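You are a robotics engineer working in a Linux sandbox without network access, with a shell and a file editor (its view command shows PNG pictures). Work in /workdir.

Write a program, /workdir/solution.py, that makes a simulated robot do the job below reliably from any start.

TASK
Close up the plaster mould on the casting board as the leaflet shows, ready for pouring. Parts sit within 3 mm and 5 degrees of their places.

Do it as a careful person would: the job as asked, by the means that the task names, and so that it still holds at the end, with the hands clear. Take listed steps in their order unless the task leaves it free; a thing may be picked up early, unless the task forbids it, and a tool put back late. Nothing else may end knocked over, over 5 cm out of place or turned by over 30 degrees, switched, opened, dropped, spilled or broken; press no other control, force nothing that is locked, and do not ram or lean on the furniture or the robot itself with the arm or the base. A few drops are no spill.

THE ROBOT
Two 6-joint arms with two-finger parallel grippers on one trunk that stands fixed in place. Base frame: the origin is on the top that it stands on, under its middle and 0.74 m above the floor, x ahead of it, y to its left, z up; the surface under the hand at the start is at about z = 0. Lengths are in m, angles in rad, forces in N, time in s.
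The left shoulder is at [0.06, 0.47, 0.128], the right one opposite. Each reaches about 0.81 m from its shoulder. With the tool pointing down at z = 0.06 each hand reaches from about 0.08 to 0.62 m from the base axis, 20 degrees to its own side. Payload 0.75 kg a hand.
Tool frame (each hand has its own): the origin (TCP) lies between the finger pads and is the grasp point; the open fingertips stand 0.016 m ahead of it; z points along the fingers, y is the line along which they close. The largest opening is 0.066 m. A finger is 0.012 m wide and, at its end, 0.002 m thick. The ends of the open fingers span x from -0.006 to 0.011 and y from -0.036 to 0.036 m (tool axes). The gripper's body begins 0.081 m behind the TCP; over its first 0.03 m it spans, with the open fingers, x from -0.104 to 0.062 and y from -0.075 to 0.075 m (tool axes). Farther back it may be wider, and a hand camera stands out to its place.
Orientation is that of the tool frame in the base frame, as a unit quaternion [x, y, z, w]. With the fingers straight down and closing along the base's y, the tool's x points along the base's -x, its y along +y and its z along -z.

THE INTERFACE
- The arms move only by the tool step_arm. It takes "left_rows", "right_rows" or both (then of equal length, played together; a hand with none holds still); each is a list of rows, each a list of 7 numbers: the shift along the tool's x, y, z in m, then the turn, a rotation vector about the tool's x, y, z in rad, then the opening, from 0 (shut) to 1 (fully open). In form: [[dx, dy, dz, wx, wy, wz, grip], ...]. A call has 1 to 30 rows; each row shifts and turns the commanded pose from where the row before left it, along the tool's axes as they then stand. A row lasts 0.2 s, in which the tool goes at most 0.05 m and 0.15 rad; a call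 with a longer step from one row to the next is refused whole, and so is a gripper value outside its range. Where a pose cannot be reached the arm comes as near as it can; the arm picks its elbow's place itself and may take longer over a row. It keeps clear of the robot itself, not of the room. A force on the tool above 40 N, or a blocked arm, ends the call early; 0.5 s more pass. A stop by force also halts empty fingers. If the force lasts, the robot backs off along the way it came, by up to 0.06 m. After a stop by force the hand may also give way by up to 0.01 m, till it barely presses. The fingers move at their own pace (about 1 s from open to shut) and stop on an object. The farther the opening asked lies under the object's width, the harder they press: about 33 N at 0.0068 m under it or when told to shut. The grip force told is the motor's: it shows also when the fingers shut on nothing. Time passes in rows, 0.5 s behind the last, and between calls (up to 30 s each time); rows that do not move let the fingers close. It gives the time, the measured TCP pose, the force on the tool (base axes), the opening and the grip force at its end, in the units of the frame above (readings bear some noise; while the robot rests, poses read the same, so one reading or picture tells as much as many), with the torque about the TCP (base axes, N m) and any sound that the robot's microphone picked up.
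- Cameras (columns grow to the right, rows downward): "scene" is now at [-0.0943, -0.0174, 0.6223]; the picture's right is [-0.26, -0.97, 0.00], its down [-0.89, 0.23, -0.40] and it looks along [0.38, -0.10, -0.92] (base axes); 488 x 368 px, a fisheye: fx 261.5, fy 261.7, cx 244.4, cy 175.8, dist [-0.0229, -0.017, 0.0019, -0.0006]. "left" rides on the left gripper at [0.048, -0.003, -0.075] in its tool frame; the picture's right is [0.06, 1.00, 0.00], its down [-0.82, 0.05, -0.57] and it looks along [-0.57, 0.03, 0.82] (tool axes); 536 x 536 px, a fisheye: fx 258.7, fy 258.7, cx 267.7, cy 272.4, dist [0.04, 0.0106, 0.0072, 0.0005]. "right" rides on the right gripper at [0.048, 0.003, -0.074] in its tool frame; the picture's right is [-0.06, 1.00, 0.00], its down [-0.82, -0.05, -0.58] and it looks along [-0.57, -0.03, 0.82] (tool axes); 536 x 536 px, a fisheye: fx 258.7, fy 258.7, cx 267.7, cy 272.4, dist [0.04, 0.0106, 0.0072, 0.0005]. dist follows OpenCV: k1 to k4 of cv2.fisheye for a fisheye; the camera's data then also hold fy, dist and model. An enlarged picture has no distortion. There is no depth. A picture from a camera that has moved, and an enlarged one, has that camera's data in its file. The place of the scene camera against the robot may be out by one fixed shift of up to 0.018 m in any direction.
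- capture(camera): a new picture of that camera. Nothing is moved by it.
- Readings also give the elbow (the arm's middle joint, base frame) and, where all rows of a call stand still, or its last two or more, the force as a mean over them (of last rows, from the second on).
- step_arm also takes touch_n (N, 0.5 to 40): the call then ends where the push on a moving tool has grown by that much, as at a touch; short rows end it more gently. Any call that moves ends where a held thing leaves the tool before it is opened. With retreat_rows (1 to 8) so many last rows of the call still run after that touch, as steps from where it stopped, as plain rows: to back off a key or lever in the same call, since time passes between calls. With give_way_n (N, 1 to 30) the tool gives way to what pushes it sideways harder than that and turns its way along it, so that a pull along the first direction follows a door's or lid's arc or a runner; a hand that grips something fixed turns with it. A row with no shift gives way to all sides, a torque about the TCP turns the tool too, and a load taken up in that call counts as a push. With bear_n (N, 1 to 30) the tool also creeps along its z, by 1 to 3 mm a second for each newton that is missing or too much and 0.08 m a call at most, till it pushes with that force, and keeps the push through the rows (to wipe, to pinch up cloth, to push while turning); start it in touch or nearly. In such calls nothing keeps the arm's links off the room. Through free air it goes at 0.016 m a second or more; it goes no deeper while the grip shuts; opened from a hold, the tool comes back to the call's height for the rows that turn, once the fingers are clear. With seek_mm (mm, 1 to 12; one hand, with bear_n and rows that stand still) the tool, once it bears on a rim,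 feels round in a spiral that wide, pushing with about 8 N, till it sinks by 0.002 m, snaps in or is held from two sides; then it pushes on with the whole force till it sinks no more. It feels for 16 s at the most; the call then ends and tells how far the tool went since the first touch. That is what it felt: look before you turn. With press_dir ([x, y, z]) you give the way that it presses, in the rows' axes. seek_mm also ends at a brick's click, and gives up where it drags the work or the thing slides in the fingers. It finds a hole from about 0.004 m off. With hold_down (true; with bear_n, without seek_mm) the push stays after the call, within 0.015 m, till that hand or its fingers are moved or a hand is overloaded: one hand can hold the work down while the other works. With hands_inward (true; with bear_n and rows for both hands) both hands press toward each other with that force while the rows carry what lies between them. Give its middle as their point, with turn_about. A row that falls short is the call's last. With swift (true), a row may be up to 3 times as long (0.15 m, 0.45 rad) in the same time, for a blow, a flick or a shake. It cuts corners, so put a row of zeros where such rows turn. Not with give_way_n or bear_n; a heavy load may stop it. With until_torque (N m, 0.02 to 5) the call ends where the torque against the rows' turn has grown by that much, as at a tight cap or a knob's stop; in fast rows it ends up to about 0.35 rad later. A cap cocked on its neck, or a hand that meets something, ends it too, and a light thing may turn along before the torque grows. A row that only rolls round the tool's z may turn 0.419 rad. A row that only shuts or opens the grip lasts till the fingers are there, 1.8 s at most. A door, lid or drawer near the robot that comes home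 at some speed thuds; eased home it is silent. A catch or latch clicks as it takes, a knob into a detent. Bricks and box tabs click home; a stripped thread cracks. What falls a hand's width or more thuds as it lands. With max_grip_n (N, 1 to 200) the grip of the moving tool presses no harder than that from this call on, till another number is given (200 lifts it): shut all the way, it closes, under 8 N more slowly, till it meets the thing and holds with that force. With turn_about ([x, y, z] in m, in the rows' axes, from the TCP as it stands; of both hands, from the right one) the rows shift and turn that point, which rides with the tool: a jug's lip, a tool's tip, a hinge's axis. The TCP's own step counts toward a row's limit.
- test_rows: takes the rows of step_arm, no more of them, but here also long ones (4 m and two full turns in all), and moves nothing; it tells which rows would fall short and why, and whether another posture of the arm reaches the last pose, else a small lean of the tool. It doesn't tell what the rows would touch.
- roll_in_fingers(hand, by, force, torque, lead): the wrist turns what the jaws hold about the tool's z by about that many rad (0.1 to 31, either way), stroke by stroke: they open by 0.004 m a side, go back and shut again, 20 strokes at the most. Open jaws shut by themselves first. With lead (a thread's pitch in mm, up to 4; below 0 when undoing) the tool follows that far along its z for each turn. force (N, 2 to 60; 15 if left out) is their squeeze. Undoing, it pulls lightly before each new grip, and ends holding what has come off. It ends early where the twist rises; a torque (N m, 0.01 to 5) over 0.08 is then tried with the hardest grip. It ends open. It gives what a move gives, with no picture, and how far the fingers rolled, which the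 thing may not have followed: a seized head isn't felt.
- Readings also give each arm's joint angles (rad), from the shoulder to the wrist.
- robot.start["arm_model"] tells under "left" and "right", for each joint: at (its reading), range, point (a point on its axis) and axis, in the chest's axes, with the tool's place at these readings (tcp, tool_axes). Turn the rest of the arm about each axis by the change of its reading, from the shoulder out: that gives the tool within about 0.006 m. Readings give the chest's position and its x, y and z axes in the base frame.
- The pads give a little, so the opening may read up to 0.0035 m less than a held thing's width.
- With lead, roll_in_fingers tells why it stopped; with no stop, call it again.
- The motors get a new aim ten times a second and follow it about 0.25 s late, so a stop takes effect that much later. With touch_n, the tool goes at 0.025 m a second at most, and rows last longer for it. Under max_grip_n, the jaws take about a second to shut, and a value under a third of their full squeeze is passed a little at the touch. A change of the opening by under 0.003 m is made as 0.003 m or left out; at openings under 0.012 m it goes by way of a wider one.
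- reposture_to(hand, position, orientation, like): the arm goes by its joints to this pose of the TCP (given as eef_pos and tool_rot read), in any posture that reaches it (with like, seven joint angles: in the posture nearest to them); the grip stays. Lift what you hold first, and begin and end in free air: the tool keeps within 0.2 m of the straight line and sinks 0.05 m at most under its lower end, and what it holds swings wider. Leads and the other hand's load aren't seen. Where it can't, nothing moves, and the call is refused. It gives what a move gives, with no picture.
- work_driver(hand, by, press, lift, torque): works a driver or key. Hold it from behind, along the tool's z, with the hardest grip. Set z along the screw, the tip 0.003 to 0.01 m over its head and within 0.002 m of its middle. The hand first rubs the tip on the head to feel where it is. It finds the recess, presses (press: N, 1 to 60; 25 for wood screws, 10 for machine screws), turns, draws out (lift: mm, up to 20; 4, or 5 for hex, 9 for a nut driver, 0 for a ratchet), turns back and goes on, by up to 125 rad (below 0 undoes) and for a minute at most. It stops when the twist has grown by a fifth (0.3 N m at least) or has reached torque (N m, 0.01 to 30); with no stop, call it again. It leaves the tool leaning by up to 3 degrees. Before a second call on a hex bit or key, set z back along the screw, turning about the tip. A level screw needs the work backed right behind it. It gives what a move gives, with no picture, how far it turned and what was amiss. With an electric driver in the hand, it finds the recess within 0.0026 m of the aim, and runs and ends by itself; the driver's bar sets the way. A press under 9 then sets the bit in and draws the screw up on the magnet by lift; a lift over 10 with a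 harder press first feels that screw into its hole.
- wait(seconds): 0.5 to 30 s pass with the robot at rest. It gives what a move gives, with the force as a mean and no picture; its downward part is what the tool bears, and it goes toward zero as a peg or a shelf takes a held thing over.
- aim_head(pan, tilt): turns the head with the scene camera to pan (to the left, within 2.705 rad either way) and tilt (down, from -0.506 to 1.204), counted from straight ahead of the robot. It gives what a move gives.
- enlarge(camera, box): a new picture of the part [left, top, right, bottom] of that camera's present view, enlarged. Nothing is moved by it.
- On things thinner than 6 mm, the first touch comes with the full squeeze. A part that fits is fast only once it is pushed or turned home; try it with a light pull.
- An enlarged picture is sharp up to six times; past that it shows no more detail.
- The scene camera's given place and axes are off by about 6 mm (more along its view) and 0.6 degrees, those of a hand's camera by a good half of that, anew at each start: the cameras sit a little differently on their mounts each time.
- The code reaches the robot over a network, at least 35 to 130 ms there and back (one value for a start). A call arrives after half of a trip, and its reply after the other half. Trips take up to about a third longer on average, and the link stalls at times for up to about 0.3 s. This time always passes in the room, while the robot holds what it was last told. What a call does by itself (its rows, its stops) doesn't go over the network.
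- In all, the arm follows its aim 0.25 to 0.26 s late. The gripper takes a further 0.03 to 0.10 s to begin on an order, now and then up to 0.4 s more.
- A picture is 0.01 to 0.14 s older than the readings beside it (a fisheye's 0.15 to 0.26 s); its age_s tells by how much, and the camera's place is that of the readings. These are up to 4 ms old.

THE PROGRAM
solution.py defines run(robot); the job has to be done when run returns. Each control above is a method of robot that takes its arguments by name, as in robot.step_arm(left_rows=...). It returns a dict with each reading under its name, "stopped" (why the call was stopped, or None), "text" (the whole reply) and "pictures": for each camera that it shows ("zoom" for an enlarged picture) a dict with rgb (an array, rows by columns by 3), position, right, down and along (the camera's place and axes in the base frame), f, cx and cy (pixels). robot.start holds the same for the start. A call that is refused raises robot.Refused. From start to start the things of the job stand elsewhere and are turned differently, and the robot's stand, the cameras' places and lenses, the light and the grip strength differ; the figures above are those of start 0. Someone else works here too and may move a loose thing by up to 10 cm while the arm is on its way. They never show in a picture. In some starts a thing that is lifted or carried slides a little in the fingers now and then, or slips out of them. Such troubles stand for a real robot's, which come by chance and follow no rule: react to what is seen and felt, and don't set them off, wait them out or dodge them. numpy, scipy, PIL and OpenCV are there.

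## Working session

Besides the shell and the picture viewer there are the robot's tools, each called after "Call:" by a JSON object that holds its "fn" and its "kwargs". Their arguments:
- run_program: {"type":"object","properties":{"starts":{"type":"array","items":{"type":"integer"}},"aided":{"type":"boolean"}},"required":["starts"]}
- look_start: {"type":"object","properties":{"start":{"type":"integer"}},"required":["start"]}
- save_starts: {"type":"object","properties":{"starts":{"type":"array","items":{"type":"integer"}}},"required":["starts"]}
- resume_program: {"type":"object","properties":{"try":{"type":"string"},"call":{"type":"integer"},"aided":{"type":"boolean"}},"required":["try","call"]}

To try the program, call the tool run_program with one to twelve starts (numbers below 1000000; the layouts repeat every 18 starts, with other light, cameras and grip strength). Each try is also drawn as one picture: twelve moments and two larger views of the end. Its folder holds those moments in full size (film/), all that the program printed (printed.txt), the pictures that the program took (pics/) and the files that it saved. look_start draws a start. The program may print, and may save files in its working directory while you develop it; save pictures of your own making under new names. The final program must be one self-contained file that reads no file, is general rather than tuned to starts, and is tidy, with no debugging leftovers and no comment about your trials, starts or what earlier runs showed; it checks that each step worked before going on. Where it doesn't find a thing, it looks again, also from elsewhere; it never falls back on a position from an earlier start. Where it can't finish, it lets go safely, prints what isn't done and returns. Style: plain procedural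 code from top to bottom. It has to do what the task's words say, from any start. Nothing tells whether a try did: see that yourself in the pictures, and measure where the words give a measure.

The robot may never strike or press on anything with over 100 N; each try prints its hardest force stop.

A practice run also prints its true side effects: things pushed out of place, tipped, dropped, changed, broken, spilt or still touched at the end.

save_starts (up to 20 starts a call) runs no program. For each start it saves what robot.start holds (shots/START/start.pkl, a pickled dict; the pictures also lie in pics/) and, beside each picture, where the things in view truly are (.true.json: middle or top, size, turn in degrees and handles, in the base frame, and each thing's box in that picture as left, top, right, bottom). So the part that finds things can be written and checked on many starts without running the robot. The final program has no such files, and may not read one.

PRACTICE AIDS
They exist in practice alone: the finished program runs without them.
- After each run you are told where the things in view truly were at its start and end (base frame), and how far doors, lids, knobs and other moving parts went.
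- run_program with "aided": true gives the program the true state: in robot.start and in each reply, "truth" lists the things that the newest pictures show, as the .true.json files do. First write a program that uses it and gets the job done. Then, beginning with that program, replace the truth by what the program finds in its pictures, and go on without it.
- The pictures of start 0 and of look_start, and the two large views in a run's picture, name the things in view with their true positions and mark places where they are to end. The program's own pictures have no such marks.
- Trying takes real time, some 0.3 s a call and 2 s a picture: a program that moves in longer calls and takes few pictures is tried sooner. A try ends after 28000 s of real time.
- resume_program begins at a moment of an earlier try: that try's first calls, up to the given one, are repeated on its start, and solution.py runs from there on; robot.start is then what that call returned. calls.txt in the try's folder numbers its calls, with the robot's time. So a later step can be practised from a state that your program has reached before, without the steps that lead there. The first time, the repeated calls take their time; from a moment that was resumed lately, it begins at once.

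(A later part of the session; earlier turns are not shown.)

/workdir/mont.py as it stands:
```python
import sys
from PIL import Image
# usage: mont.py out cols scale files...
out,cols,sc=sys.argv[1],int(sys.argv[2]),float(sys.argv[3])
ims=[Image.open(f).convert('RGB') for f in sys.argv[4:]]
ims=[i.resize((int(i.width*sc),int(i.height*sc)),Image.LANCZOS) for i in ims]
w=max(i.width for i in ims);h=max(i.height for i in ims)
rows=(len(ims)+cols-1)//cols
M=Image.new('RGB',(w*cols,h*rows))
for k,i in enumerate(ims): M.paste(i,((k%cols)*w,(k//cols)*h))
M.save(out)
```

View /workdir/tmp/a.png

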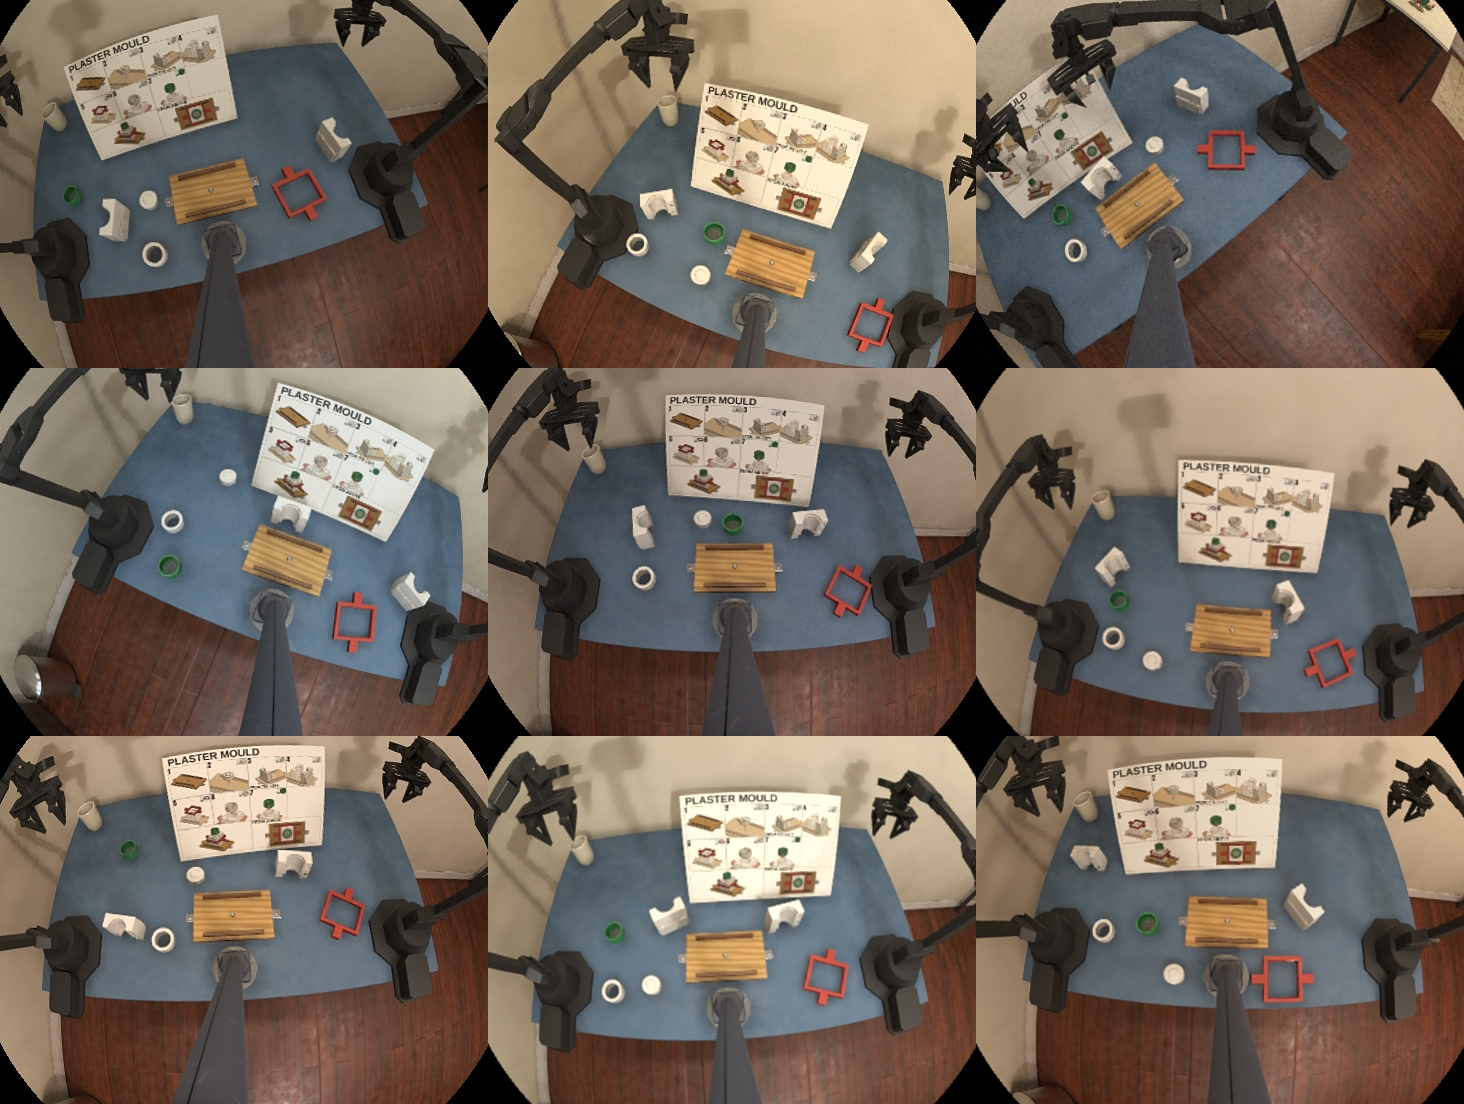

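View /workdir/tmp/b.png

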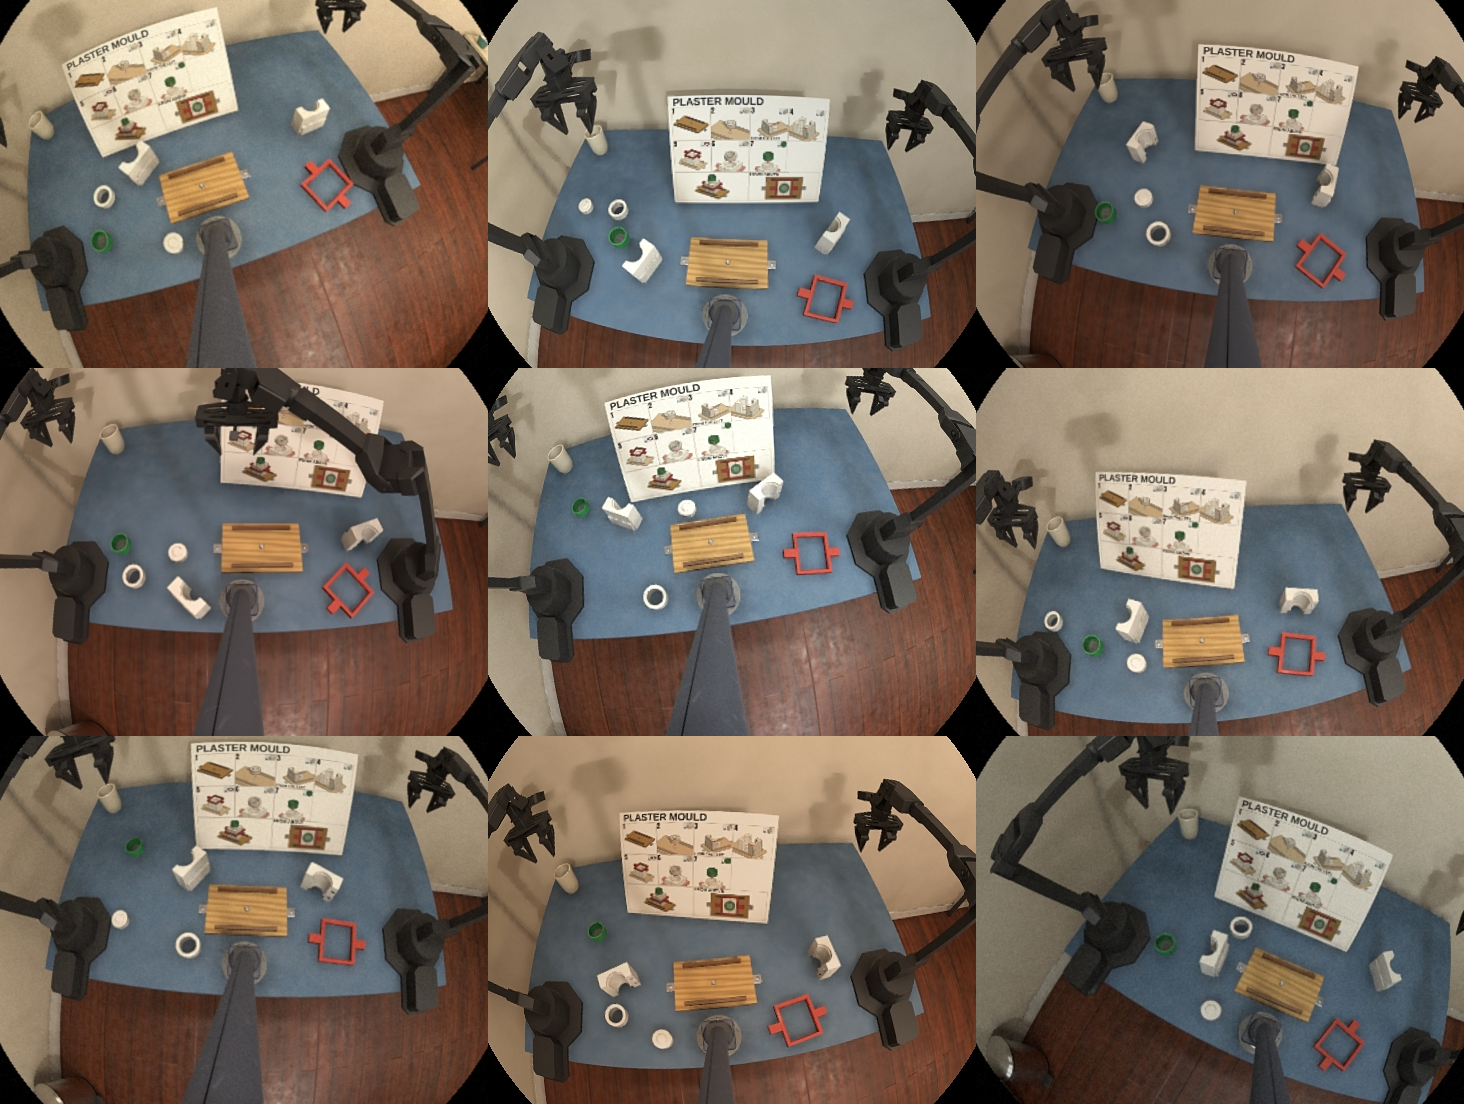

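```bash
cd /workdir; cat > solution.py <<'EOF'
import numpy as np, pickle, os, sys, time
def run(robot):
    print(os.getcwd(), os.listdir('.'), os.path.exists('/workdir/mont.py'), sys.version, os.cpu_count())
    print([a for a in dir(robot) if not a.startswith('__')])
    t=time.time(); a=np.random.rand(1000,1000); a@a; print('mm',time.time()-t)
    for i,b in enumerate([[215,45,265,95],[255,45,305,95],[295,45,345,95],[175,60,225,110],[215,75,265,125],[255,75,305,125],[200,100,250,150],[275,100,325,150]]):
        t=time.time()
        r=robot.enlarge(camera='scene',box=b)
        print(r['text'],time.time()-t, r.keys())
    t=time.time(); r=robot.capture(camera='scene'); print(r['text'],time.time()-t, r.keys())
    t=time.time(); r=robot.aim_head(pan=0.0,tilt=1.2); print(r['text'],time.time()-t, r.keys(), r['pictures'].keys())
    t=time.time(); r=robot.step_arm(left_rows=[[0,0,0.01,0,0,0,1]]*3); print(r['text'],time.time()-t, r.keys(), r['pictures'].keys())
    t=time.time(); r=robot.test_rows(left_rows=[[0,-0.3,0.01,0,0,0,1]]*3); print(r['text'],time.time()-t, r.keys())
    t=time.time(); r=robot.wait(seconds=0.5); print(r['text'],time.time()-t, r.keys())
EOF
```

```text
(no output)
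```

Call:
{"fn": "run_program", "kwargs": {"starts": [4]}}

```text
start 4: the program ran to its end; ended at 5 s after 13 calls; force stops 0; side effects: none; picture: runs/003_start4/film.png
truly, at the start (base frame, m): plaster foot piece middle [0.282, 0.087, 0.011], turned -97.0 degrees; mould half middle [0.249, -0.194, 0.039], turned 7.0 degrees; mould half middle [0.24, 0.248, 0.039], turned 104.0 degrees; red keeper frame middle [0.068, -0.295, 0.007], turned 146.0 degrees; pouring collar middle [0.105, 0.23, 0.013], turned 78.0 degrees; green cup sieve middle [0.256, 0.004, 0.017], turned 96.0 degrees; slip-cast beaker middle [0.52, 0.49, 0.048], turned -90.0 degrees; plaster mould leaflet middle [0.445, -0.021, 0.133], turned -97.0 degrees
truly, at the end (base frame, m): plaster foot piece middle [0.282, 0.087, 0.011], turned -97.0 degrees; mould half middle [0.249, -0.194, 0.039], turned 7.0 degrees; mould half middle [0.24, 0.248, 0.039], turned 104.0 degrees; red keeper frame middle [0.068, -0.295, 0.007], turned 146.0 degrees; pouring collar middle [0.105, 0.23, 0.013], turned 78.0 degrees; green cup sieve middle [0.256, 0.004, 0.017], turned 96.0 degrees; slip-cast beaker middle [0.52, 0.49, 0.048], turned -90.0 degrees; plaster mould leaflet middle [0.445, -0.021, 0.133], turned -97.0 degrees
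49, 0.368]
left_elbow: [0.06, 0.4699, 0.434]
right_eef_pos: [0.395, -0.4694, 0.2025]
right_tool_rot: [0.002, 1.0, 0.0, -0.009]
right_ft_force: [-1.9, -0.5, -1.0]
right_moment: [0.01, -0.01, -0.01]
right_width: 0.066
right_gripper_force: 0.1
right_joint angles: [0.002, -0.065, 0.0, 1.733, 0.0, 1.492, 0.005]
right_elbow: [0.0999, -0.4699, 0.4309]
left joints allow a turn about the tool's z of: [3.316, -2.618]
chest position: [-0.0, -0.0001, 0.1279]
chest axes: [[1.0, 0.0, 0.0], [0.0, 1.0, 0.0], [0.0, 0.0, 1.0]]
head pan, tilt: [0.0, 1.201] 0.2365283966064453 dict_keys(['stopped', 'text', 'time_s', 'left_eef_pos', 'left_tool_rot', 'left_ft_force', 'left_moment', 'left_width', 'left_gripper_force', 'left_joint angles', 'left_elbow', 'right_eef_pos', 'right_tool_rot', 'right_ft_force', 'right_moment', 'right_width', 'right_gripper_force', 'right_joint angles', 'right_elbow', "left joints allow a turn about the tool's z of", 'chest position', 'chest axes', 'head pan, tilt', 'pictures']) dict_keys([])
left hand would fall short: row 2, 3 (row 2: the arm is stretched; short by 0.267 m and 0.0 rad; no clear posture reaches the last pose from here) 0.11004972457885742 dict_keys(['stopped', 'text', 'left hand would fall short', 'pictures'])
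time_s: 4.9
left_eef_pos: [0.335, 0.3628, 0.2509]
left_tool_rot: [0.001, 1.0, 0.004, -0.009]
left_ft_force: [5.3, -3.5, 3.5]
left_mean force: [4.96, -2.91, 2.78]
left_moment: [0.07, 0.04, 0.07]
left_width: 0.066
left_gripper_force: 0.0
left_joint angles: [0.372, -0.195, 0.0, 1.712, 0.0, 1.648, 0.368]
left_elbow: [0.06, 0.4699, 0.434]
right_eef_pos: [0.395, -0.4694, 0.2026]
right_tool_rot: [0.002, 1.0, 0.0, -0.009]
right_ft_force: [-2.4, -0.1, -0.7]
right_mean force: [-1.27, 0.16, -1.05]
right_moment: [0.02, -0.04, 0.0]
right_width: 0.066
right_gripper_force: 0.0
right_joint angles: [0.002, -0.065, 0.0, 1.731, 0.0, 1.492, 0.005]
right_elbow: [0.0999, -0.4699, 0.4309]
chest position: [-0.0, -0.0001, 0.1279]
chest axes: [[1.0, 0.0, 0.0], [0.0, 1.0, 0.0], [0.0, 0.0, 1.0]]
head pan, tilt: [0.0, 1.201] 0.18105506896972656 dict_keys(['stopped', 'text', 'time_s', 'left_eef_pos', 'left_tool_rot', 'left_ft_force', 'left_mean force', 'left_moment', 'left_width', 'left_gripper_force', 'left_joint angles', 'left_elbow', 'right_eef_pos', 'right_tool_rot', 'right_ft_force', 'right_mean force', 'right_moment', 'right_width', 'right_gripper_force', 'right_joint angles', 'right_elbow', 'chest position', 'chest axes', 'head pan, tilt', 'pictures'])
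```

```bash
cd /workdir; ls runs; head -c 1800 runs/003_start4/printed.txt; grep -n "^head pan" runs/003_start4/printed.txt | cut -c1-80; cat runs/003_start4/calls.txt | cut -c1-200; P=runs/003_start4/pics; ls $P; python3 mont.py tmp/a.png 3 1 $P/00[1-8]_zoom.png
```

```text
001_start0
003_start4
/workdir/runs/003_start4 ['.link', 'solution.py', 'printed.txt', 'pics'] True 3.13.15 (main, Aug  5 2026, 12:25:43) [GCC 15.3.0] 2
['Refused', '_answer', '_n', 'start']
mm 0.04951620101928711
6.96 times; it has an f, cx and cy of its own 0.4282338619232178 dict_keys(['stopped', 'text', '6.96 times; it has an f, cx and cy of its own', 'pictures'])
6.96 times; it has an f, cx and cy of its own 0.3274717330932617 dict_keys(['stopped', 'text', '6.96 times; it has an f, cx and cy of its own', 'pictures'])
6.96 times; it has an f, cx and cy of its own 0.3147408962249756 dict_keys(['stopped', 'text', '6.96 times; it has an f, cx and cy of its own', 'pictures'])
6.96 times; it has an f, cx and cy of its own 0.3097400665283203 dict_keys(['stopped', 'text', '6.96 times; it has an f, cx and cy of its own', 'pictures'])
6.96 times; it has an f, cx and cy of its own 0.30351972579956055 dict_keys(['stopped', 'text', '6.96 times; it has an f, cx and cy of its own', 'pictures'])
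6.96 times; it has an f, cx and cy of its own 0.30498361587524414 dict_keys(['stopped', 'text', '6.96 times; it has an f, cx and cy of its own', 'pictures'])
6.96 times; it has an f, cx and cy of its own 0.3081178665161133 dict_keys(['stopped', 'text', '6.96 times; it has an f, cx and cy of its own', 'pictures'])
6.96 times; it has an f, cx and cy of its own 0.2940671443939209 dict_keys(['stopped', 'text', '6.96 times; it has an f, cx and cy of its own', 'pictures'])
taken 0.3572409152984619 dict_keys(['stopped', 'text', 'taken', 'pictures'])
time_s: 2.4
left_eef_pos: [0.3338, 0.3636, 0.2816]
left_tool_rot: [0.001, 1.0, 0.004, -0.008]
left_ft_force: [1.7, 0.2, 1.5]
left_moment: [0.03, 0.06, 0.02]
left_width: 0.066
left_gripper_force: 0.0
left_joint angles: [0.372, -0.192, 0.0, 1.604, 0.0, 1.747, 0.368]
left_elb32:head pan, tilt: [0.0, 1.201] 0.18475985527038574 dict_keys(['stopped', 'text'
53:head pan, tilt: [0.0, 1.201] 0.2365283966064453 dict_keys(['stopped', 'text',
76:head pan, tilt: [0.0, 1.201] 0.18105506896972656 dict_keys(['stopped', 'text'
1 0.1 s enlarge
2 0.3 s enlarge
3 0.4 s enlarge
4 0.5 s enlarge
5 0.7 s enlarge
6 0.8 s enlarge
7 0.9 s enlarge
8 1.1 s enlarge
9 1.2 s capture
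10 2.4 s aim_head
11 3.6 s step_arm
12 3.8 s test_rows
13 4.9 s wait
000_left.json
000_left.png
000_right.json
000_right.png
000_scene.json
000_scene.png
001_zoom.json
001_zoom.png
002_zoom.json
002_zoom.png
003_zoom.json
003_zoom.png
004_zoom.json
004_zoom.png
005_zoom.json
005_zoom.png
006_zoom.json
006_zoom.png
007_zoom.json
007_zoom.png
008_zoom.json
008_zoom.png
009_scene.json
009_scene.png
```

View /workdir/tmp/a.png

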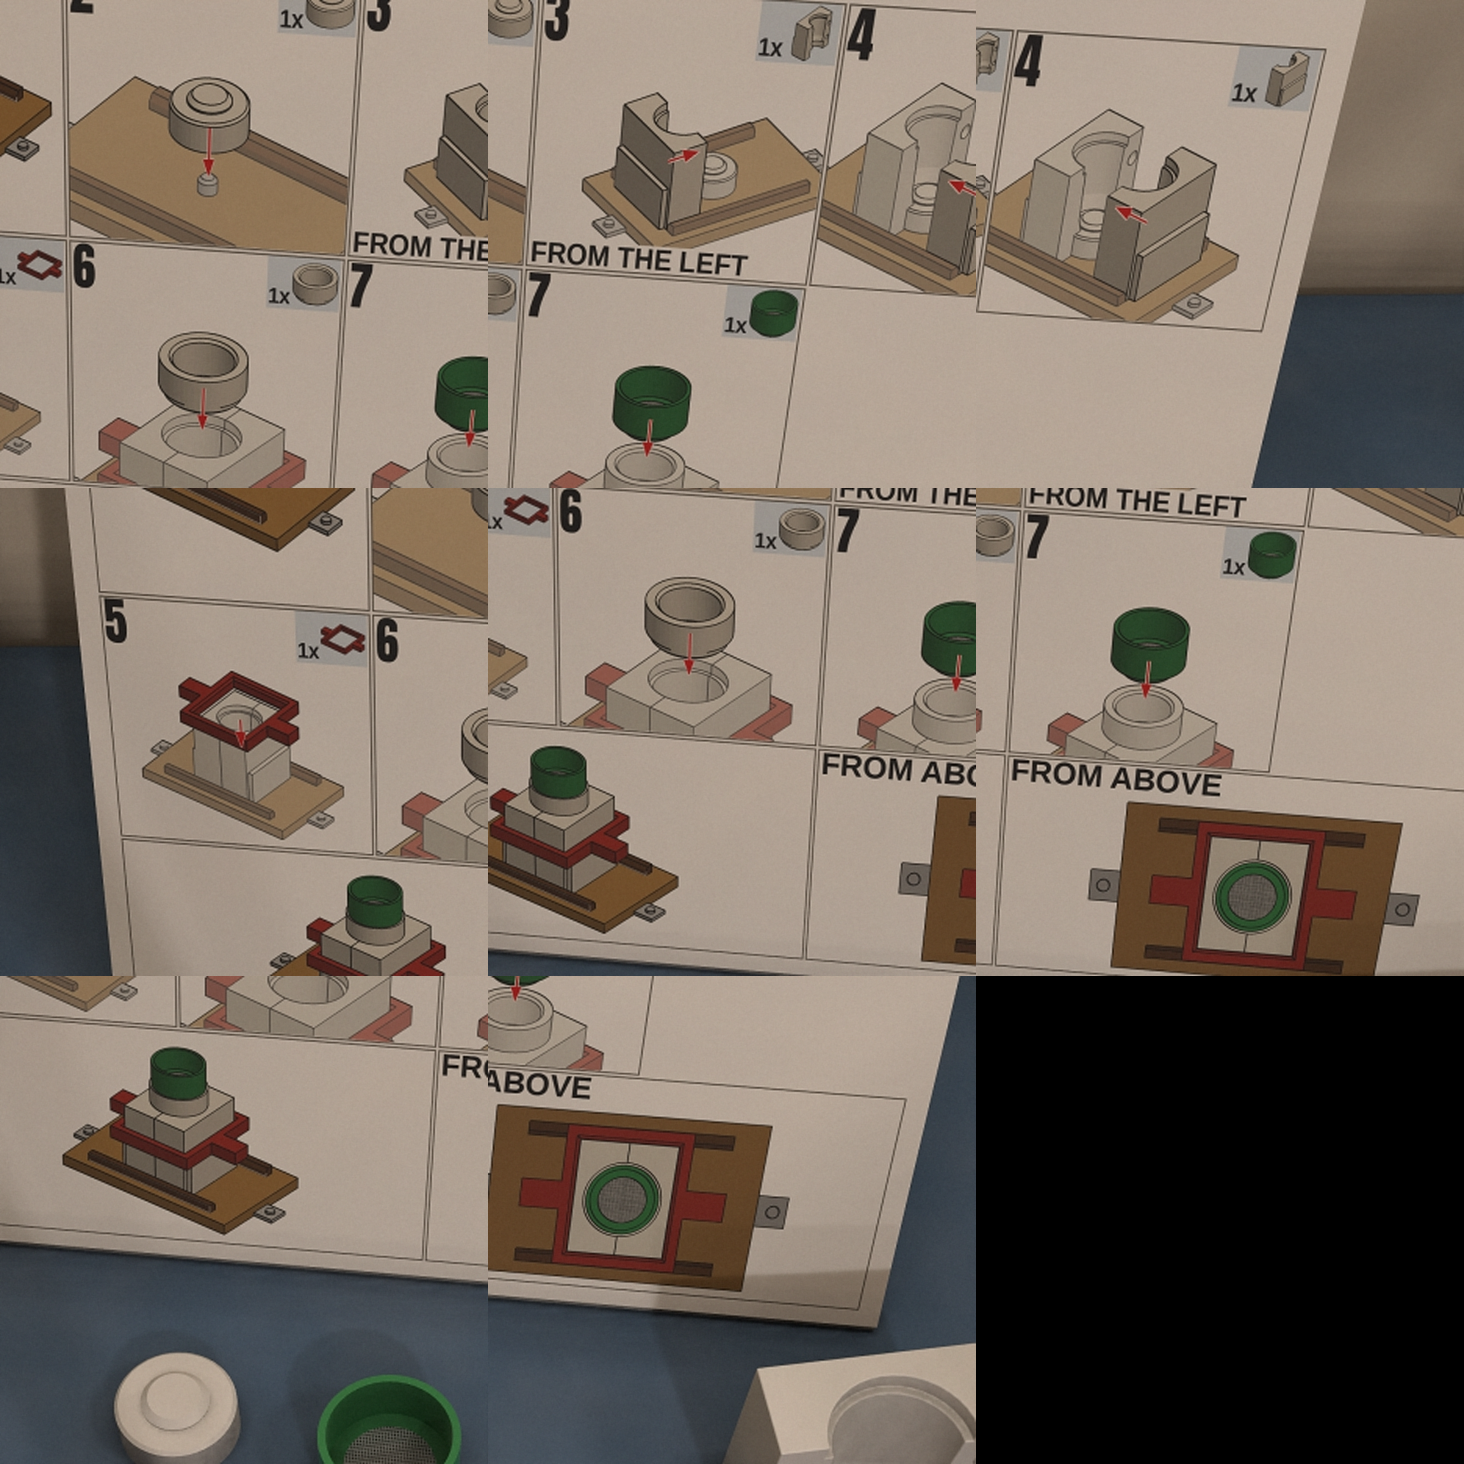

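```bash
cd /workdir; cat > dev.py <<'EOF'
import numpy as np, pickle, time
from scipy.spatial.transform import Rotation as Rot
np.set_printoptions(precision=4,suppress=True,linewidth=200)
def pose(r,h):
    T=np.eye(4); T[:3,:3]=Rot.from_quat(r[h+'_tool_rot']).as_matrix(); T[:3,3]=r[h+'_eef_pos']; return T
def down(p,yaw_deg,tilt=(0,0,0)):
    """tool down; yaw 0 = tool x along -x base"""
    T=np.eye(4); T[:3,:3]=Rot.from_rotvec(np.radians(tilt)).as_matrix()@Rot.from_euler('z',yaw_deg,degrees=True).as_matrix()@np.diag([-1.,1,-1]); T[:3,3]=p; return T
def rows(A,B,grip,step=0.03,turn=0.12,nmin=1):
    d=B[:3,3]-A[:3,3]; w=Rot.from_matrix(A[:3,:3].T@B[:3,:3]).as_rotvec()
    n=max(nmin,int(np.ceil(np.linalg.norm(d)/step)),int(np.ceil(np.linalg.norm(w)/turn)))
    out=[]
    for i in range(n):
        R=A[:3,:3]@Rot.from_rotvec(w*i/n).as_matrix()
        out.append([*map(float,R.T@d/n),*map(float,w/n),float(grip)])
    return out
def err(A,B):
    return np.r_[(B[:3,3]-A[:3,3])*1000,np.degrees(Rot.from_matrix(B[:3,:3]@A[:3,:3].T).as_rotvec())].round(2)
class Dev:
    def __init__(s,robot):
        s.robot=robot; s.r=robot.start; s.cmd={h:pose(s.r,h) for h in('left','right')}; s.grip={h:min(1,s.r[h+'_width']/0.066) for h in s.cmd}; s.log=[]
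    def go(s,h,T,grip=None,step=0.03,turn=0.12,**kw):
        if grip is not None: s.grip[h]=grip
        rr=rows(s.cmd[h],T,s.grip[h],step,turn)
        for i in range(0,len(rr),30):
            s.r=s.robot.step_arm(**{h+'_rows':rr[i:i+30]},**kw)
            if s.r['stopped']: print('STOP',s.r['stopped']); break
        s.cmd[h]=T.copy()
        return s.r
    def show(s,h,tag=''):
        print(tag,h,'err',err(s.cmd[h],pose(s.r,h)),'F',s.r[h+'_ft_force'],'q',s.r[h+'_joint angles'],'w',s.r[h+'_width'])
    def pic(s,cam,box=None,tag=''):
        r=s.robot.capture(camera=cam) if box is None else s.robot.enlarge(camera=cam,box=box)
        p=list(r['pictures'].values())[0]
        s.log.append(dict(cam=cam,box=box,tag=tag,pic=p,read={k:v for k,v in s.r.items() if k!='pictures'},truth=r.get('truth')))
        return p
    def save(s): pickle.dump(s.log,open('log.pkl','wb'))
EOF
cat > solution.py <<'EOF'
import sys; sys.path.insert(0,'/workdir')
from dev import *
def run(robot):
    D=Dev(robot); h='left'
    D.r=robot.aim_head(pan=0.0,tilt=1.2)
    D.go(h,down([0.2,0.25,0.2],-90)); D.show(h,'a'); print(D.r['text'])
    for i in range(3):
        D.go(h,D.cmd[h]); D.show(h,'zero')
    for ax in range(3):
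      for sg in (1,-1):
        for i in range(8):
            T=D.cmd[h].copy(); T[ax,3]+=0.001*sg
            D.go(h,T); print(ax,sg,i,np.array(D.r[h+'_eef_pos']),err(D.cmd[h],pose(D.r,h)),D.r[h+'_ft_force'])
    D.go(h,down([0.14,0.15,0.2],-90)); D.show(h,'b'); D.pic('left'); D.pic('scene')
    D.go(h,down([0.14,0.05,0.15],-90)); D.show(h,'c'); D.pic('left'); D.pic('scene')
    h='right'
    D.go(h,down([0.2,-0.3,0.2],90)); D.show(h,'d'); D.pic('right')
    D.go(h,down([0.14,-0.25,0.2],90,(40,0,0))); D.show(h,'e'); D.pic('right'); D.pic('scene')
    D.save()
EOF
```

```text
(no output)
```

Call:
{"fn": "run_program", "kwargs": {"starts": [4], "aided": true}}

```text
start 4: the program ran to its end; ended at 56 s after 64 calls; force stops 0; side effects: none; picture: runs/004_start4/film.png
truly, at the start (base frame, m): plaster foot piece middle [0.282, 0.087, 0.011], turned -97.0 degrees; mould half middle [0.249, -0.194, 0.039], turned 7.0 degrees; mould half middle [0.24, 0.248, 0.039], turned 104.0 degrees; red keeper frame middle [0.068, -0.295, 0.007], turned 146.0 degrees; pouring collar middle [0.105, 0.23, 0.013], turned 78.0 degrees; green cup sieve middle [0.256, 0.004, 0.017], turned 96.0 degrees; slip-cast beaker middle [0.52, 0.49, 0.048], turned -90.0 degrees; plaster mould leaflet middle [0.445, -0.021, 0.133], turned -97.0 degrees
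truly, at the end (base frame, m): plaster foot piece middle [0.282, 0.087, 0.011], turned -97.0 degrees; mould half middle [0.249, -0.194, 0.039], turned 7.0 degrees; mould half middle [0.24, 0.248, 0.039], turned 104.0 degrees; red keeper frame middle [0.068, -0.295, 0.007], turned 146.0 degrees; pouring collar middle [0.105, 0.23, 0.013], turned 78.0 degrees; green cup sieve middle [0.256, 0.004, 0.017], turned 96.0 degrees; plaster mould leaflet middle [0.445, -0.021, 0.133], turned -97.0 degrees
16] [1.1, -3.1, 1.8]
1 -1 1 [0.1999 0.2565 0.1982] [-0.1   0.5  -1.8   0.24 -0.41  0.16] [1.0, -1.9, 1.3]
1 -1 2 [0.2    0.2565 0.1982] [ 0.    1.5  -1.8   0.24 -0.41  0.16] [-1.1, -0.4, -0.6]
1 -1 3 [0.2    0.2564 0.1979] [ 0.    2.4  -2.1   0.24 -0.41  0.16] [-2.5, 3.1, -1.6]
1 -1 4 [0.2002 0.256  0.1978] [ 0.2   3.   -2.2   0.41 -0.24  0.16] [-0.6, 3.4, -1.8]
1 -1 5 [0.2    0.2557 0.197 ] [ 0.    3.7  -3.    0.49 -0.32  0.16] [-1.0, 3.7, -1.4]
1 -1 6 [0.1997 0.2546 0.1977] [-0.3   3.6  -2.3   0.49 -0.32  0.16] [-1.3, 4.5, -2.8]
1 -1 7 [0.1998 0.2536 0.1977] [-0.2   3.6  -2.3   0.49 -0.32  0.16] [-1.6, 3.8, -2.3]
2 1 0 [0.1997 0.2536 0.1982] [-0.3   3.6  -2.8   0.49 -0.32  0.16] [-1.6, 4.2, -3.0]
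2 1 1 [0.1995 0.2527 0.1992] [-0.5   2.7  -2.8   0.4  -0.24  0.08] [-1.6, 3.8, -2.6]
2 1 2 [0.1993 0.2532 0.1998] [-0.7   3.2  -3.2   0.49 -0.32  0.08] [-1.4, 3.3, -2.3]
2 1 3 [0.1997 0.2524 0.2011] [-0.3   2.4  -2.9   0.49 -0.32  0.08] [-1.6, 4.7, -2.6]
2 1 4 [0.1998 0.2523 0.2014] [-0.2   2.3  -3.6   0.49 -0.32  0.08] [-1.2, 3.8, -3.4]
2 1 5 [0.1993 0.2531 0.2024] [-0.7   3.1  -3.6   0.65 -0.16  0.16] [-1.3, 2.9, -4.0]
2 1 6 [0.1997 0.2525 0.2035] [-0.3   2.5  -3.5   0.65 -0.16  0.16] [-2.2, 3.5, -4.0]
2 1 7 [0.1995 0.2522 0.2051] [-0.5   2.2  -2.9   0.49 -0.32  0.16] [-1.3, 3.7, -2.4]
2 -1 0 [0.1996 0.252  0.2053] [-0.4   2.   -1.7   0.49 -0.32  0.16] [-2.0, 2.7, -2.6]
2 -1 1 [0.1998 0.2517 0.2054] [-0.2   1.7  -0.6   0.41 -0.24  0.16] [-1.4, 2.8, -1.2]
2 -1 2 [0.2002 0.2513 0.2054] [ 0.2   1.3   0.4   0.24 -0.41  0.16] [0.8, -0.1, -0.2]
2 -1 3 [0.2006 0.2506 0.2053] [ 0.6   0.6   1.3   0.16 -0.49  0.16] [1.2, 0.9, 0.8]
2 -1 4 [0.2008 0.2502 0.2052] [ 0.8   0.2   2.2   0.   -0.65  0.16] [1.2, -0.8, 2.2]
2 -1 5 [0.2007 0.2504 0.2043] [ 0.7   0.4   2.3   0.   -0.65  0.16] [1.2, -0.9, 3.5]
2 -1 6 [0.2003 0.2502 0.203 ] [ 0.3   0.2   2.    0.   -0.65  0.16] [2.2, -0.8, 2.3]
2 -1 7 [0.2005 0.2498 0.2025] [ 0.5  -0.2   2.5  -0.08 -0.73  0.16] [1.0, -0.3, 2.6]
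b left err [ 0.6   5.4  -3.4   0.65 -0.49 -0.  ] F [-0.3, 4.2, -3.4] q [1.326, -0.101, 0.0, 1.792, -0.012, 1.459, -0.243] w 0.066
c left err [ 0.9  93.5  40.6   0.97 -0.49  0.08] F [-0.2, 5.8, -1.3] q [1.335, -0.058, 0.0, 1.765, -0.012, 1.449, -0.234] w 0.066
d right err [ 3.1  -1.9  -1.7  -0.49 -0.65 -0.81] F [2.1, 1.8, 1.6] q [0.878, -0.456, 0.0, 2.11, -0.014, 1.485, -0.679] w 0.066
e right err [ 2.5  -2.9  -2.6  -1.36 -0.89 -0.41] F [1.3, 1.5, 1.9] q [0.86, -0.813, 0.0, 2.464, 0.492, 0.997, -0.876] w 0.066
```

```bash
cd /workdir; head -52 runs/004_start4/printed.txt | grep -v "^right"| cut -c1-170; P=runs/004_start4/pics; ls $P | grep png; python3 mont.py tmp/a.png 3 0.9 $P/00[1-7]_*.png
```

```text
a left err [ 2.9  -0.5   2.3  -0.24 -0.57  0.81] F [1.4, -0.3, 2.6] q [1.002, -0.319, 0.0, 1.988, -0.009, 1.464, -0.555] w 0.066
time_s: 4.6
left_eef_pos: [0.2029, 0.2495, 0.2023]
left_tool_rot: [0.702, 0.712, 0.002, 0.005]
left_ft_force: [1.4, -0.3, 2.6]
left_moment: [0.04, 0.08, 0.1]
left_width: 0.066
left_gripper_force: 0.1
left_joint angles: [1.002, -0.319, 0.0, 1.988, -0.009, 1.464, -0.555]
left_elbow: [0.04, 0.5019, 0.432]
left joints allow a turn about the tool's z of: [2.443, -3.491]
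chest position: [-0.0, -0.0001, 0.1279]
chest axes: [[1.0, 0.0, 0.0], [0.0, 1.0, 0.0], [0.0, 0.0, 1.0]]
head pan, tilt: [0.0, 1.197]
zero left err [ 2.9  -0.5   2.   -0.24 -0.57  0.65] F [1.4, -1.5, 3.3] q [1.002, -0.319, 0.0, 1.99, -0.009, 1.463, -0.557] w 0.066
zero left err [ 2.8  -0.5   1.8  -0.24 -0.57  0.65] F [0.1, -0.5, 2.2] q [1.002, -0.319, 0.0, 1.99, -0.009, 1.463, -0.557] w 0.066
zero left err [ 2.8  -0.2   1.5  -0.08 -0.57  0.65] F [0.8, -0.8, 2.2] q [1.002, -0.319, 0.0, 1.991, -0.009, 1.463, -0.557] w 0.066
0 1 0 [0.2028 0.2498 0.2014] [ 1.8  -0.2   1.4  -0.08 -0.57  0.65] [0.4, -0.4, 1.6]
0 1 1 [0.2028 0.2499 0.2012] [ 0.8  -0.1   1.2  -0.08 -0.57  0.49] [-1.0, 0.1, 1.7]
0 1 2 [0.2028 0.2498 0.2007] [-0.2  -0.2   0.7   0.   -0.65  0.32] [-1.7, 0.6, 1.1]
0 1 3 [0.2035 0.2501 0.2008] [-0.5   0.1   0.8   0.   -0.65  0.16] [-0.3, 0.6, 0.5]
0 1 4 [0.204  0.2502 0.2002] [-1.    0.2   0.2   0.16 -0.49  0.16] [-0.9, 0.9, 0.2]
0 1 5 [0.2043 0.2502 0.2   ] [-1.7   0.2   0.    0.16 -0.49  0.16] [-1.9, 0.6, 0.0]
0 1 6 [0.2056 0.2505 0.199 ] [-1.4   0.5  -1.    0.24 -0.41  0.16] [-2.6, 1.4, -0.3]
0 1 7 [0.2065 0.2507 0.1982] [-1.5   0.7  -1.8   0.41 -0.24  0.16] [-1.9, 2.0, -1.6]
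0 -1 0 [0.2066 0.2507 0.1982] [-0.4   0.7  -1.8   0.41 -0.24  0.16] [-2.5, 1.2, -2.5]
0 -1 1 [0.2066 0.2506 0.1983] [ 0.6   0.6  -1.7   0.32 -0.32  0.16] [0.0, -0.1, 0.5]
0 -1 2 [0.2066 0.2506 0.1983] [ 1.6   0.6  -1.7   0.32 -0.32  0.08] [1.3, -0.1, -0.4]
0 -1 3 [0.206  0.2502 0.1983] [ 2.    0.2  -1.7   0.32 -0.32  0.16] [2.1, -0.5, 0.2]
0 -1 4 [0.2057 0.2501 0.1984] [ 2.7   0.1  -1.6   0.32 -0.32  0.16] [2.8, -1.8, 1.1]
0 -1 5 [0.2046 0.2496 0.1986] [ 2.6  -0.4  -1.4   0.24 -0.41  0.16] [3.6, -4.3, 2.1]
0 -1 6 [0.2041 0.25   0.1979] [ 3.1   0.   -2.1   0.41 -0.24  0.16] [4.2, -3.1, 3.1]
0 -1 7 [0.203  0.2496 0.198 ] [ 3.   -0.4  -2.    0.41 -0.24  0.16] [2.3, -2.6, 2.2]
1 1 0 [0.2025 0.2496 0.1984] [ 2.5  -1.4  -1.6   0.24 -0.41  0.16] [3.4, -3.5, 1.2]
1 1 1 [0.2022 0.2501 0.1989] [ 2.2  -1.9  -1.1   0.24 -0.41  0.16] [3.8, -4.5, 1.1]
1 1 2 [0.2012 0.2516 0.1994] [ 1.2  -1.4  -0.6   0.24 -0.41  0.16] [2.0, -4.6, 1.0]
1 1 3 [0.2011 0.2518 0.1994] [ 1.1  -2.2  -0.6   0.24 -0.41  0.16] [1.3, -4.4, 2.0]
1 1 4 [0.2013 0.2533 0.1988] [ 1.3  -1.7  -1.2   0.24 -0.41  0.16] [2.1, -4.1, 1.2]
1 1 5 [0.2005 0.2544 0.1985] [ 0.5  -1.6  -1.5   0.24 -0.41  0.16] [2.4, -5.0, 2.5]
1 1 6 [0.2006 0.2548 0.1989] [ 0.6  -2.2  -1.1   0.24 -0.41  0.16] [3.3, -5.5, 1.9]
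1 1 7 [0.1998 0.2565 0.1984] [-0.2  -1.5  -1.6   0.24 -0.41  0.16] [1.4, -4.8, 1.6]
1 -1 0 [0.1999 0.2566 0.1983] [-0.1  -0.4  -1.7   0.24 -0.41  0.16] [1.1, -3.1, 1.8]
1 -1 1 [0.1999 0.2565 0.1982] [-0.1   0.5  -1.8   0.24 -0.41  0.16] [1.0, -1.9, 1.3]
1 -1 2 [0.2    0.2565 0.1982] [ 0.    1.5  -1.8   0.24 -0.41  0.16] [-1.1, -0.4, -0.6]
000_left.png
000_right.png
000_scene.png
064_left.png
065_scene.png
067_left.png
068_scene.png
070_right.png
073_right.png
074_scene.pngTraceback (most recent call last):
  File "/workdir/mont.py", line 5, in <module>
    ims=[Image.open(f).convert('RGB') for f in sys.argv[4:]]
         ~~~~~~~~~~^^^
    fp = builtins.open(filename, "rb")
FileNotFoundError: [Errno 2] No such file or directory: 'runs/004_start4/pics/00[1-7]_*.png'
```

View /workdir/tmp/a.png

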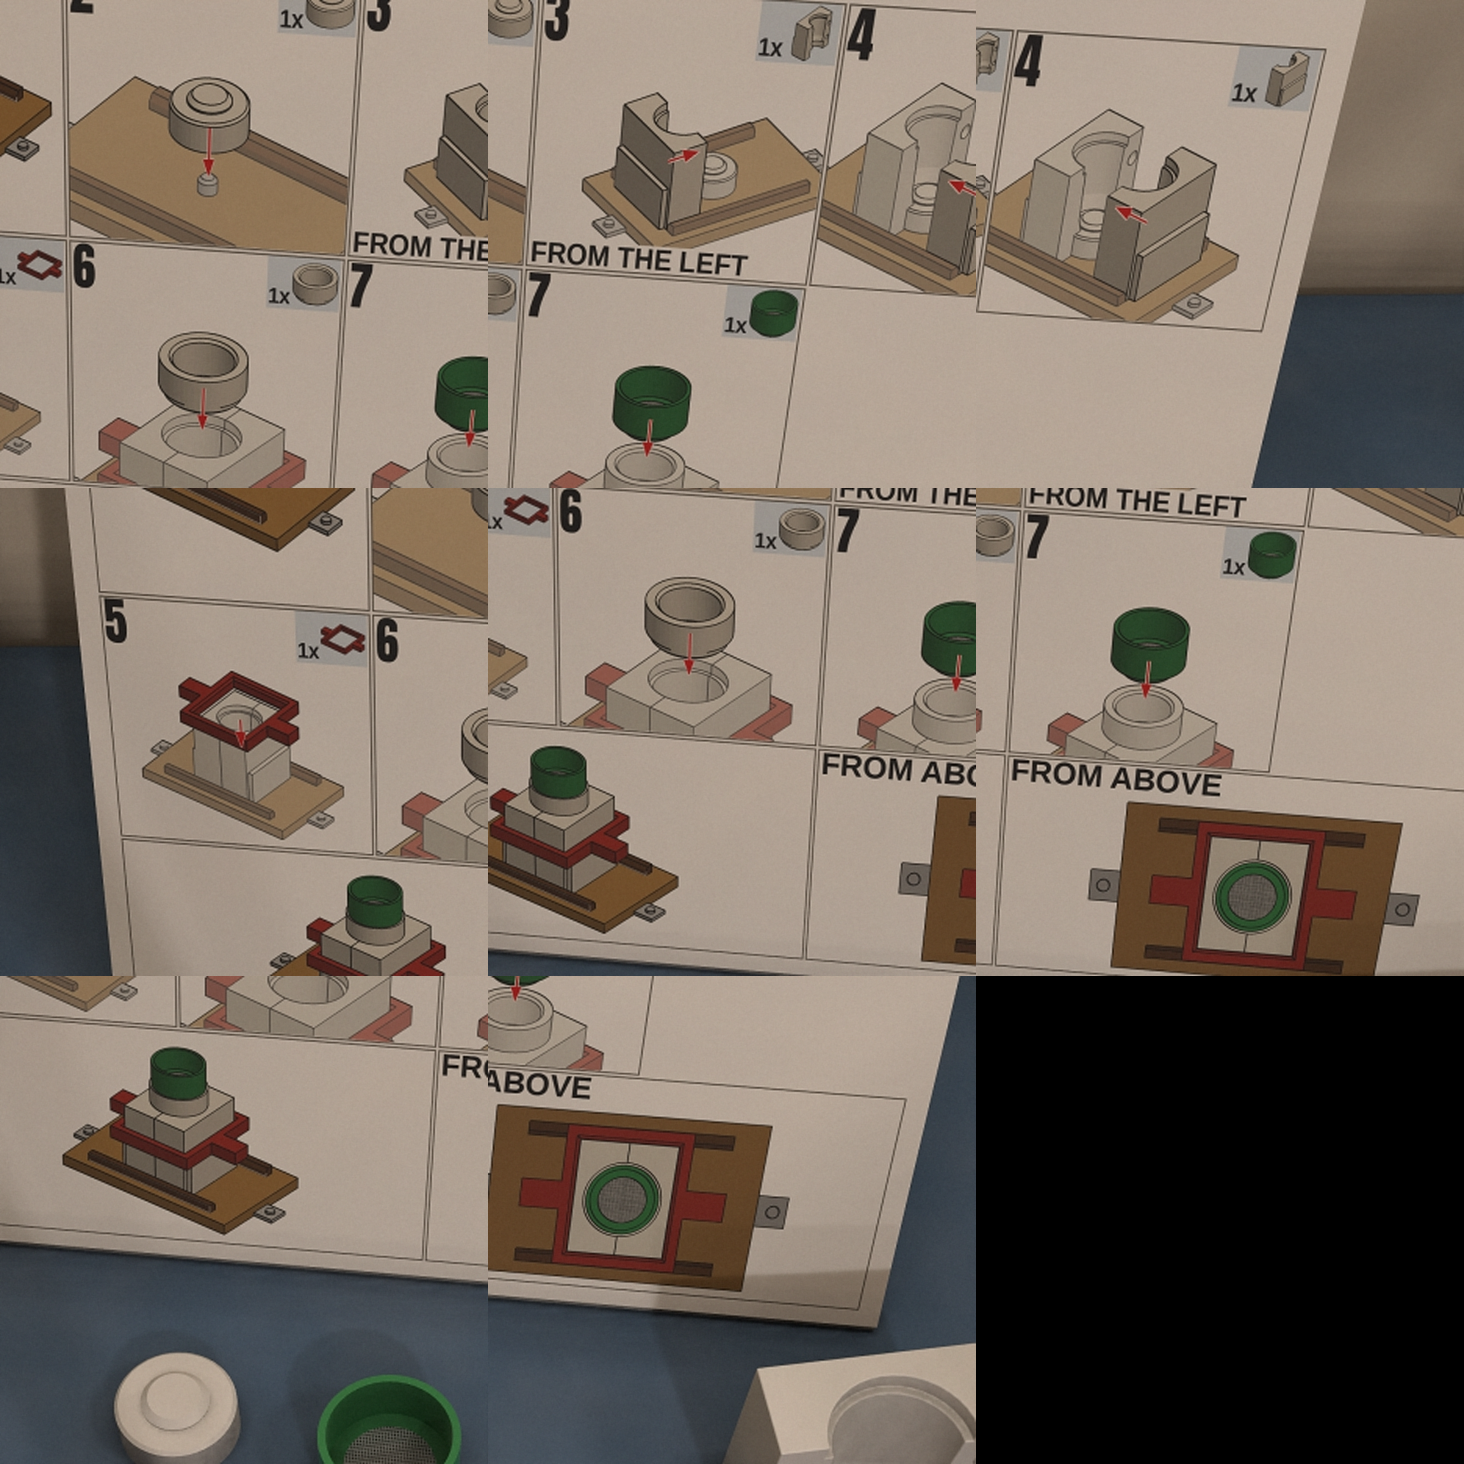

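```bash
cd /workdir; P=runs/004_start4/pics; python3 mont.py tmp/a.png 3 0.9 $P/064* 2>/dev/null; python3 mont.py tmp/a.png 3 0.9 $P/064_left.png $P/068_scene.png $P/074_scene.png $P/067_left.png $P/070_right.png $P/073_right.png; tail -14 runs/004_start4/calls.txt
```

```text
51 45.6 s step_arm
52 46.4 s step_arm
53 47.2 s step_arm
54 48.7 s step_arm
55 48.8 s capture
56 49.0 s capture
57 49.8 s step_arm
58 49.9 s capture
59 50.0 s capture
60 53.5 s step_arm
61 53.6 s capture
62 55.5 s step_arm
63 55.6 s capture
64 55.7 s capture
```

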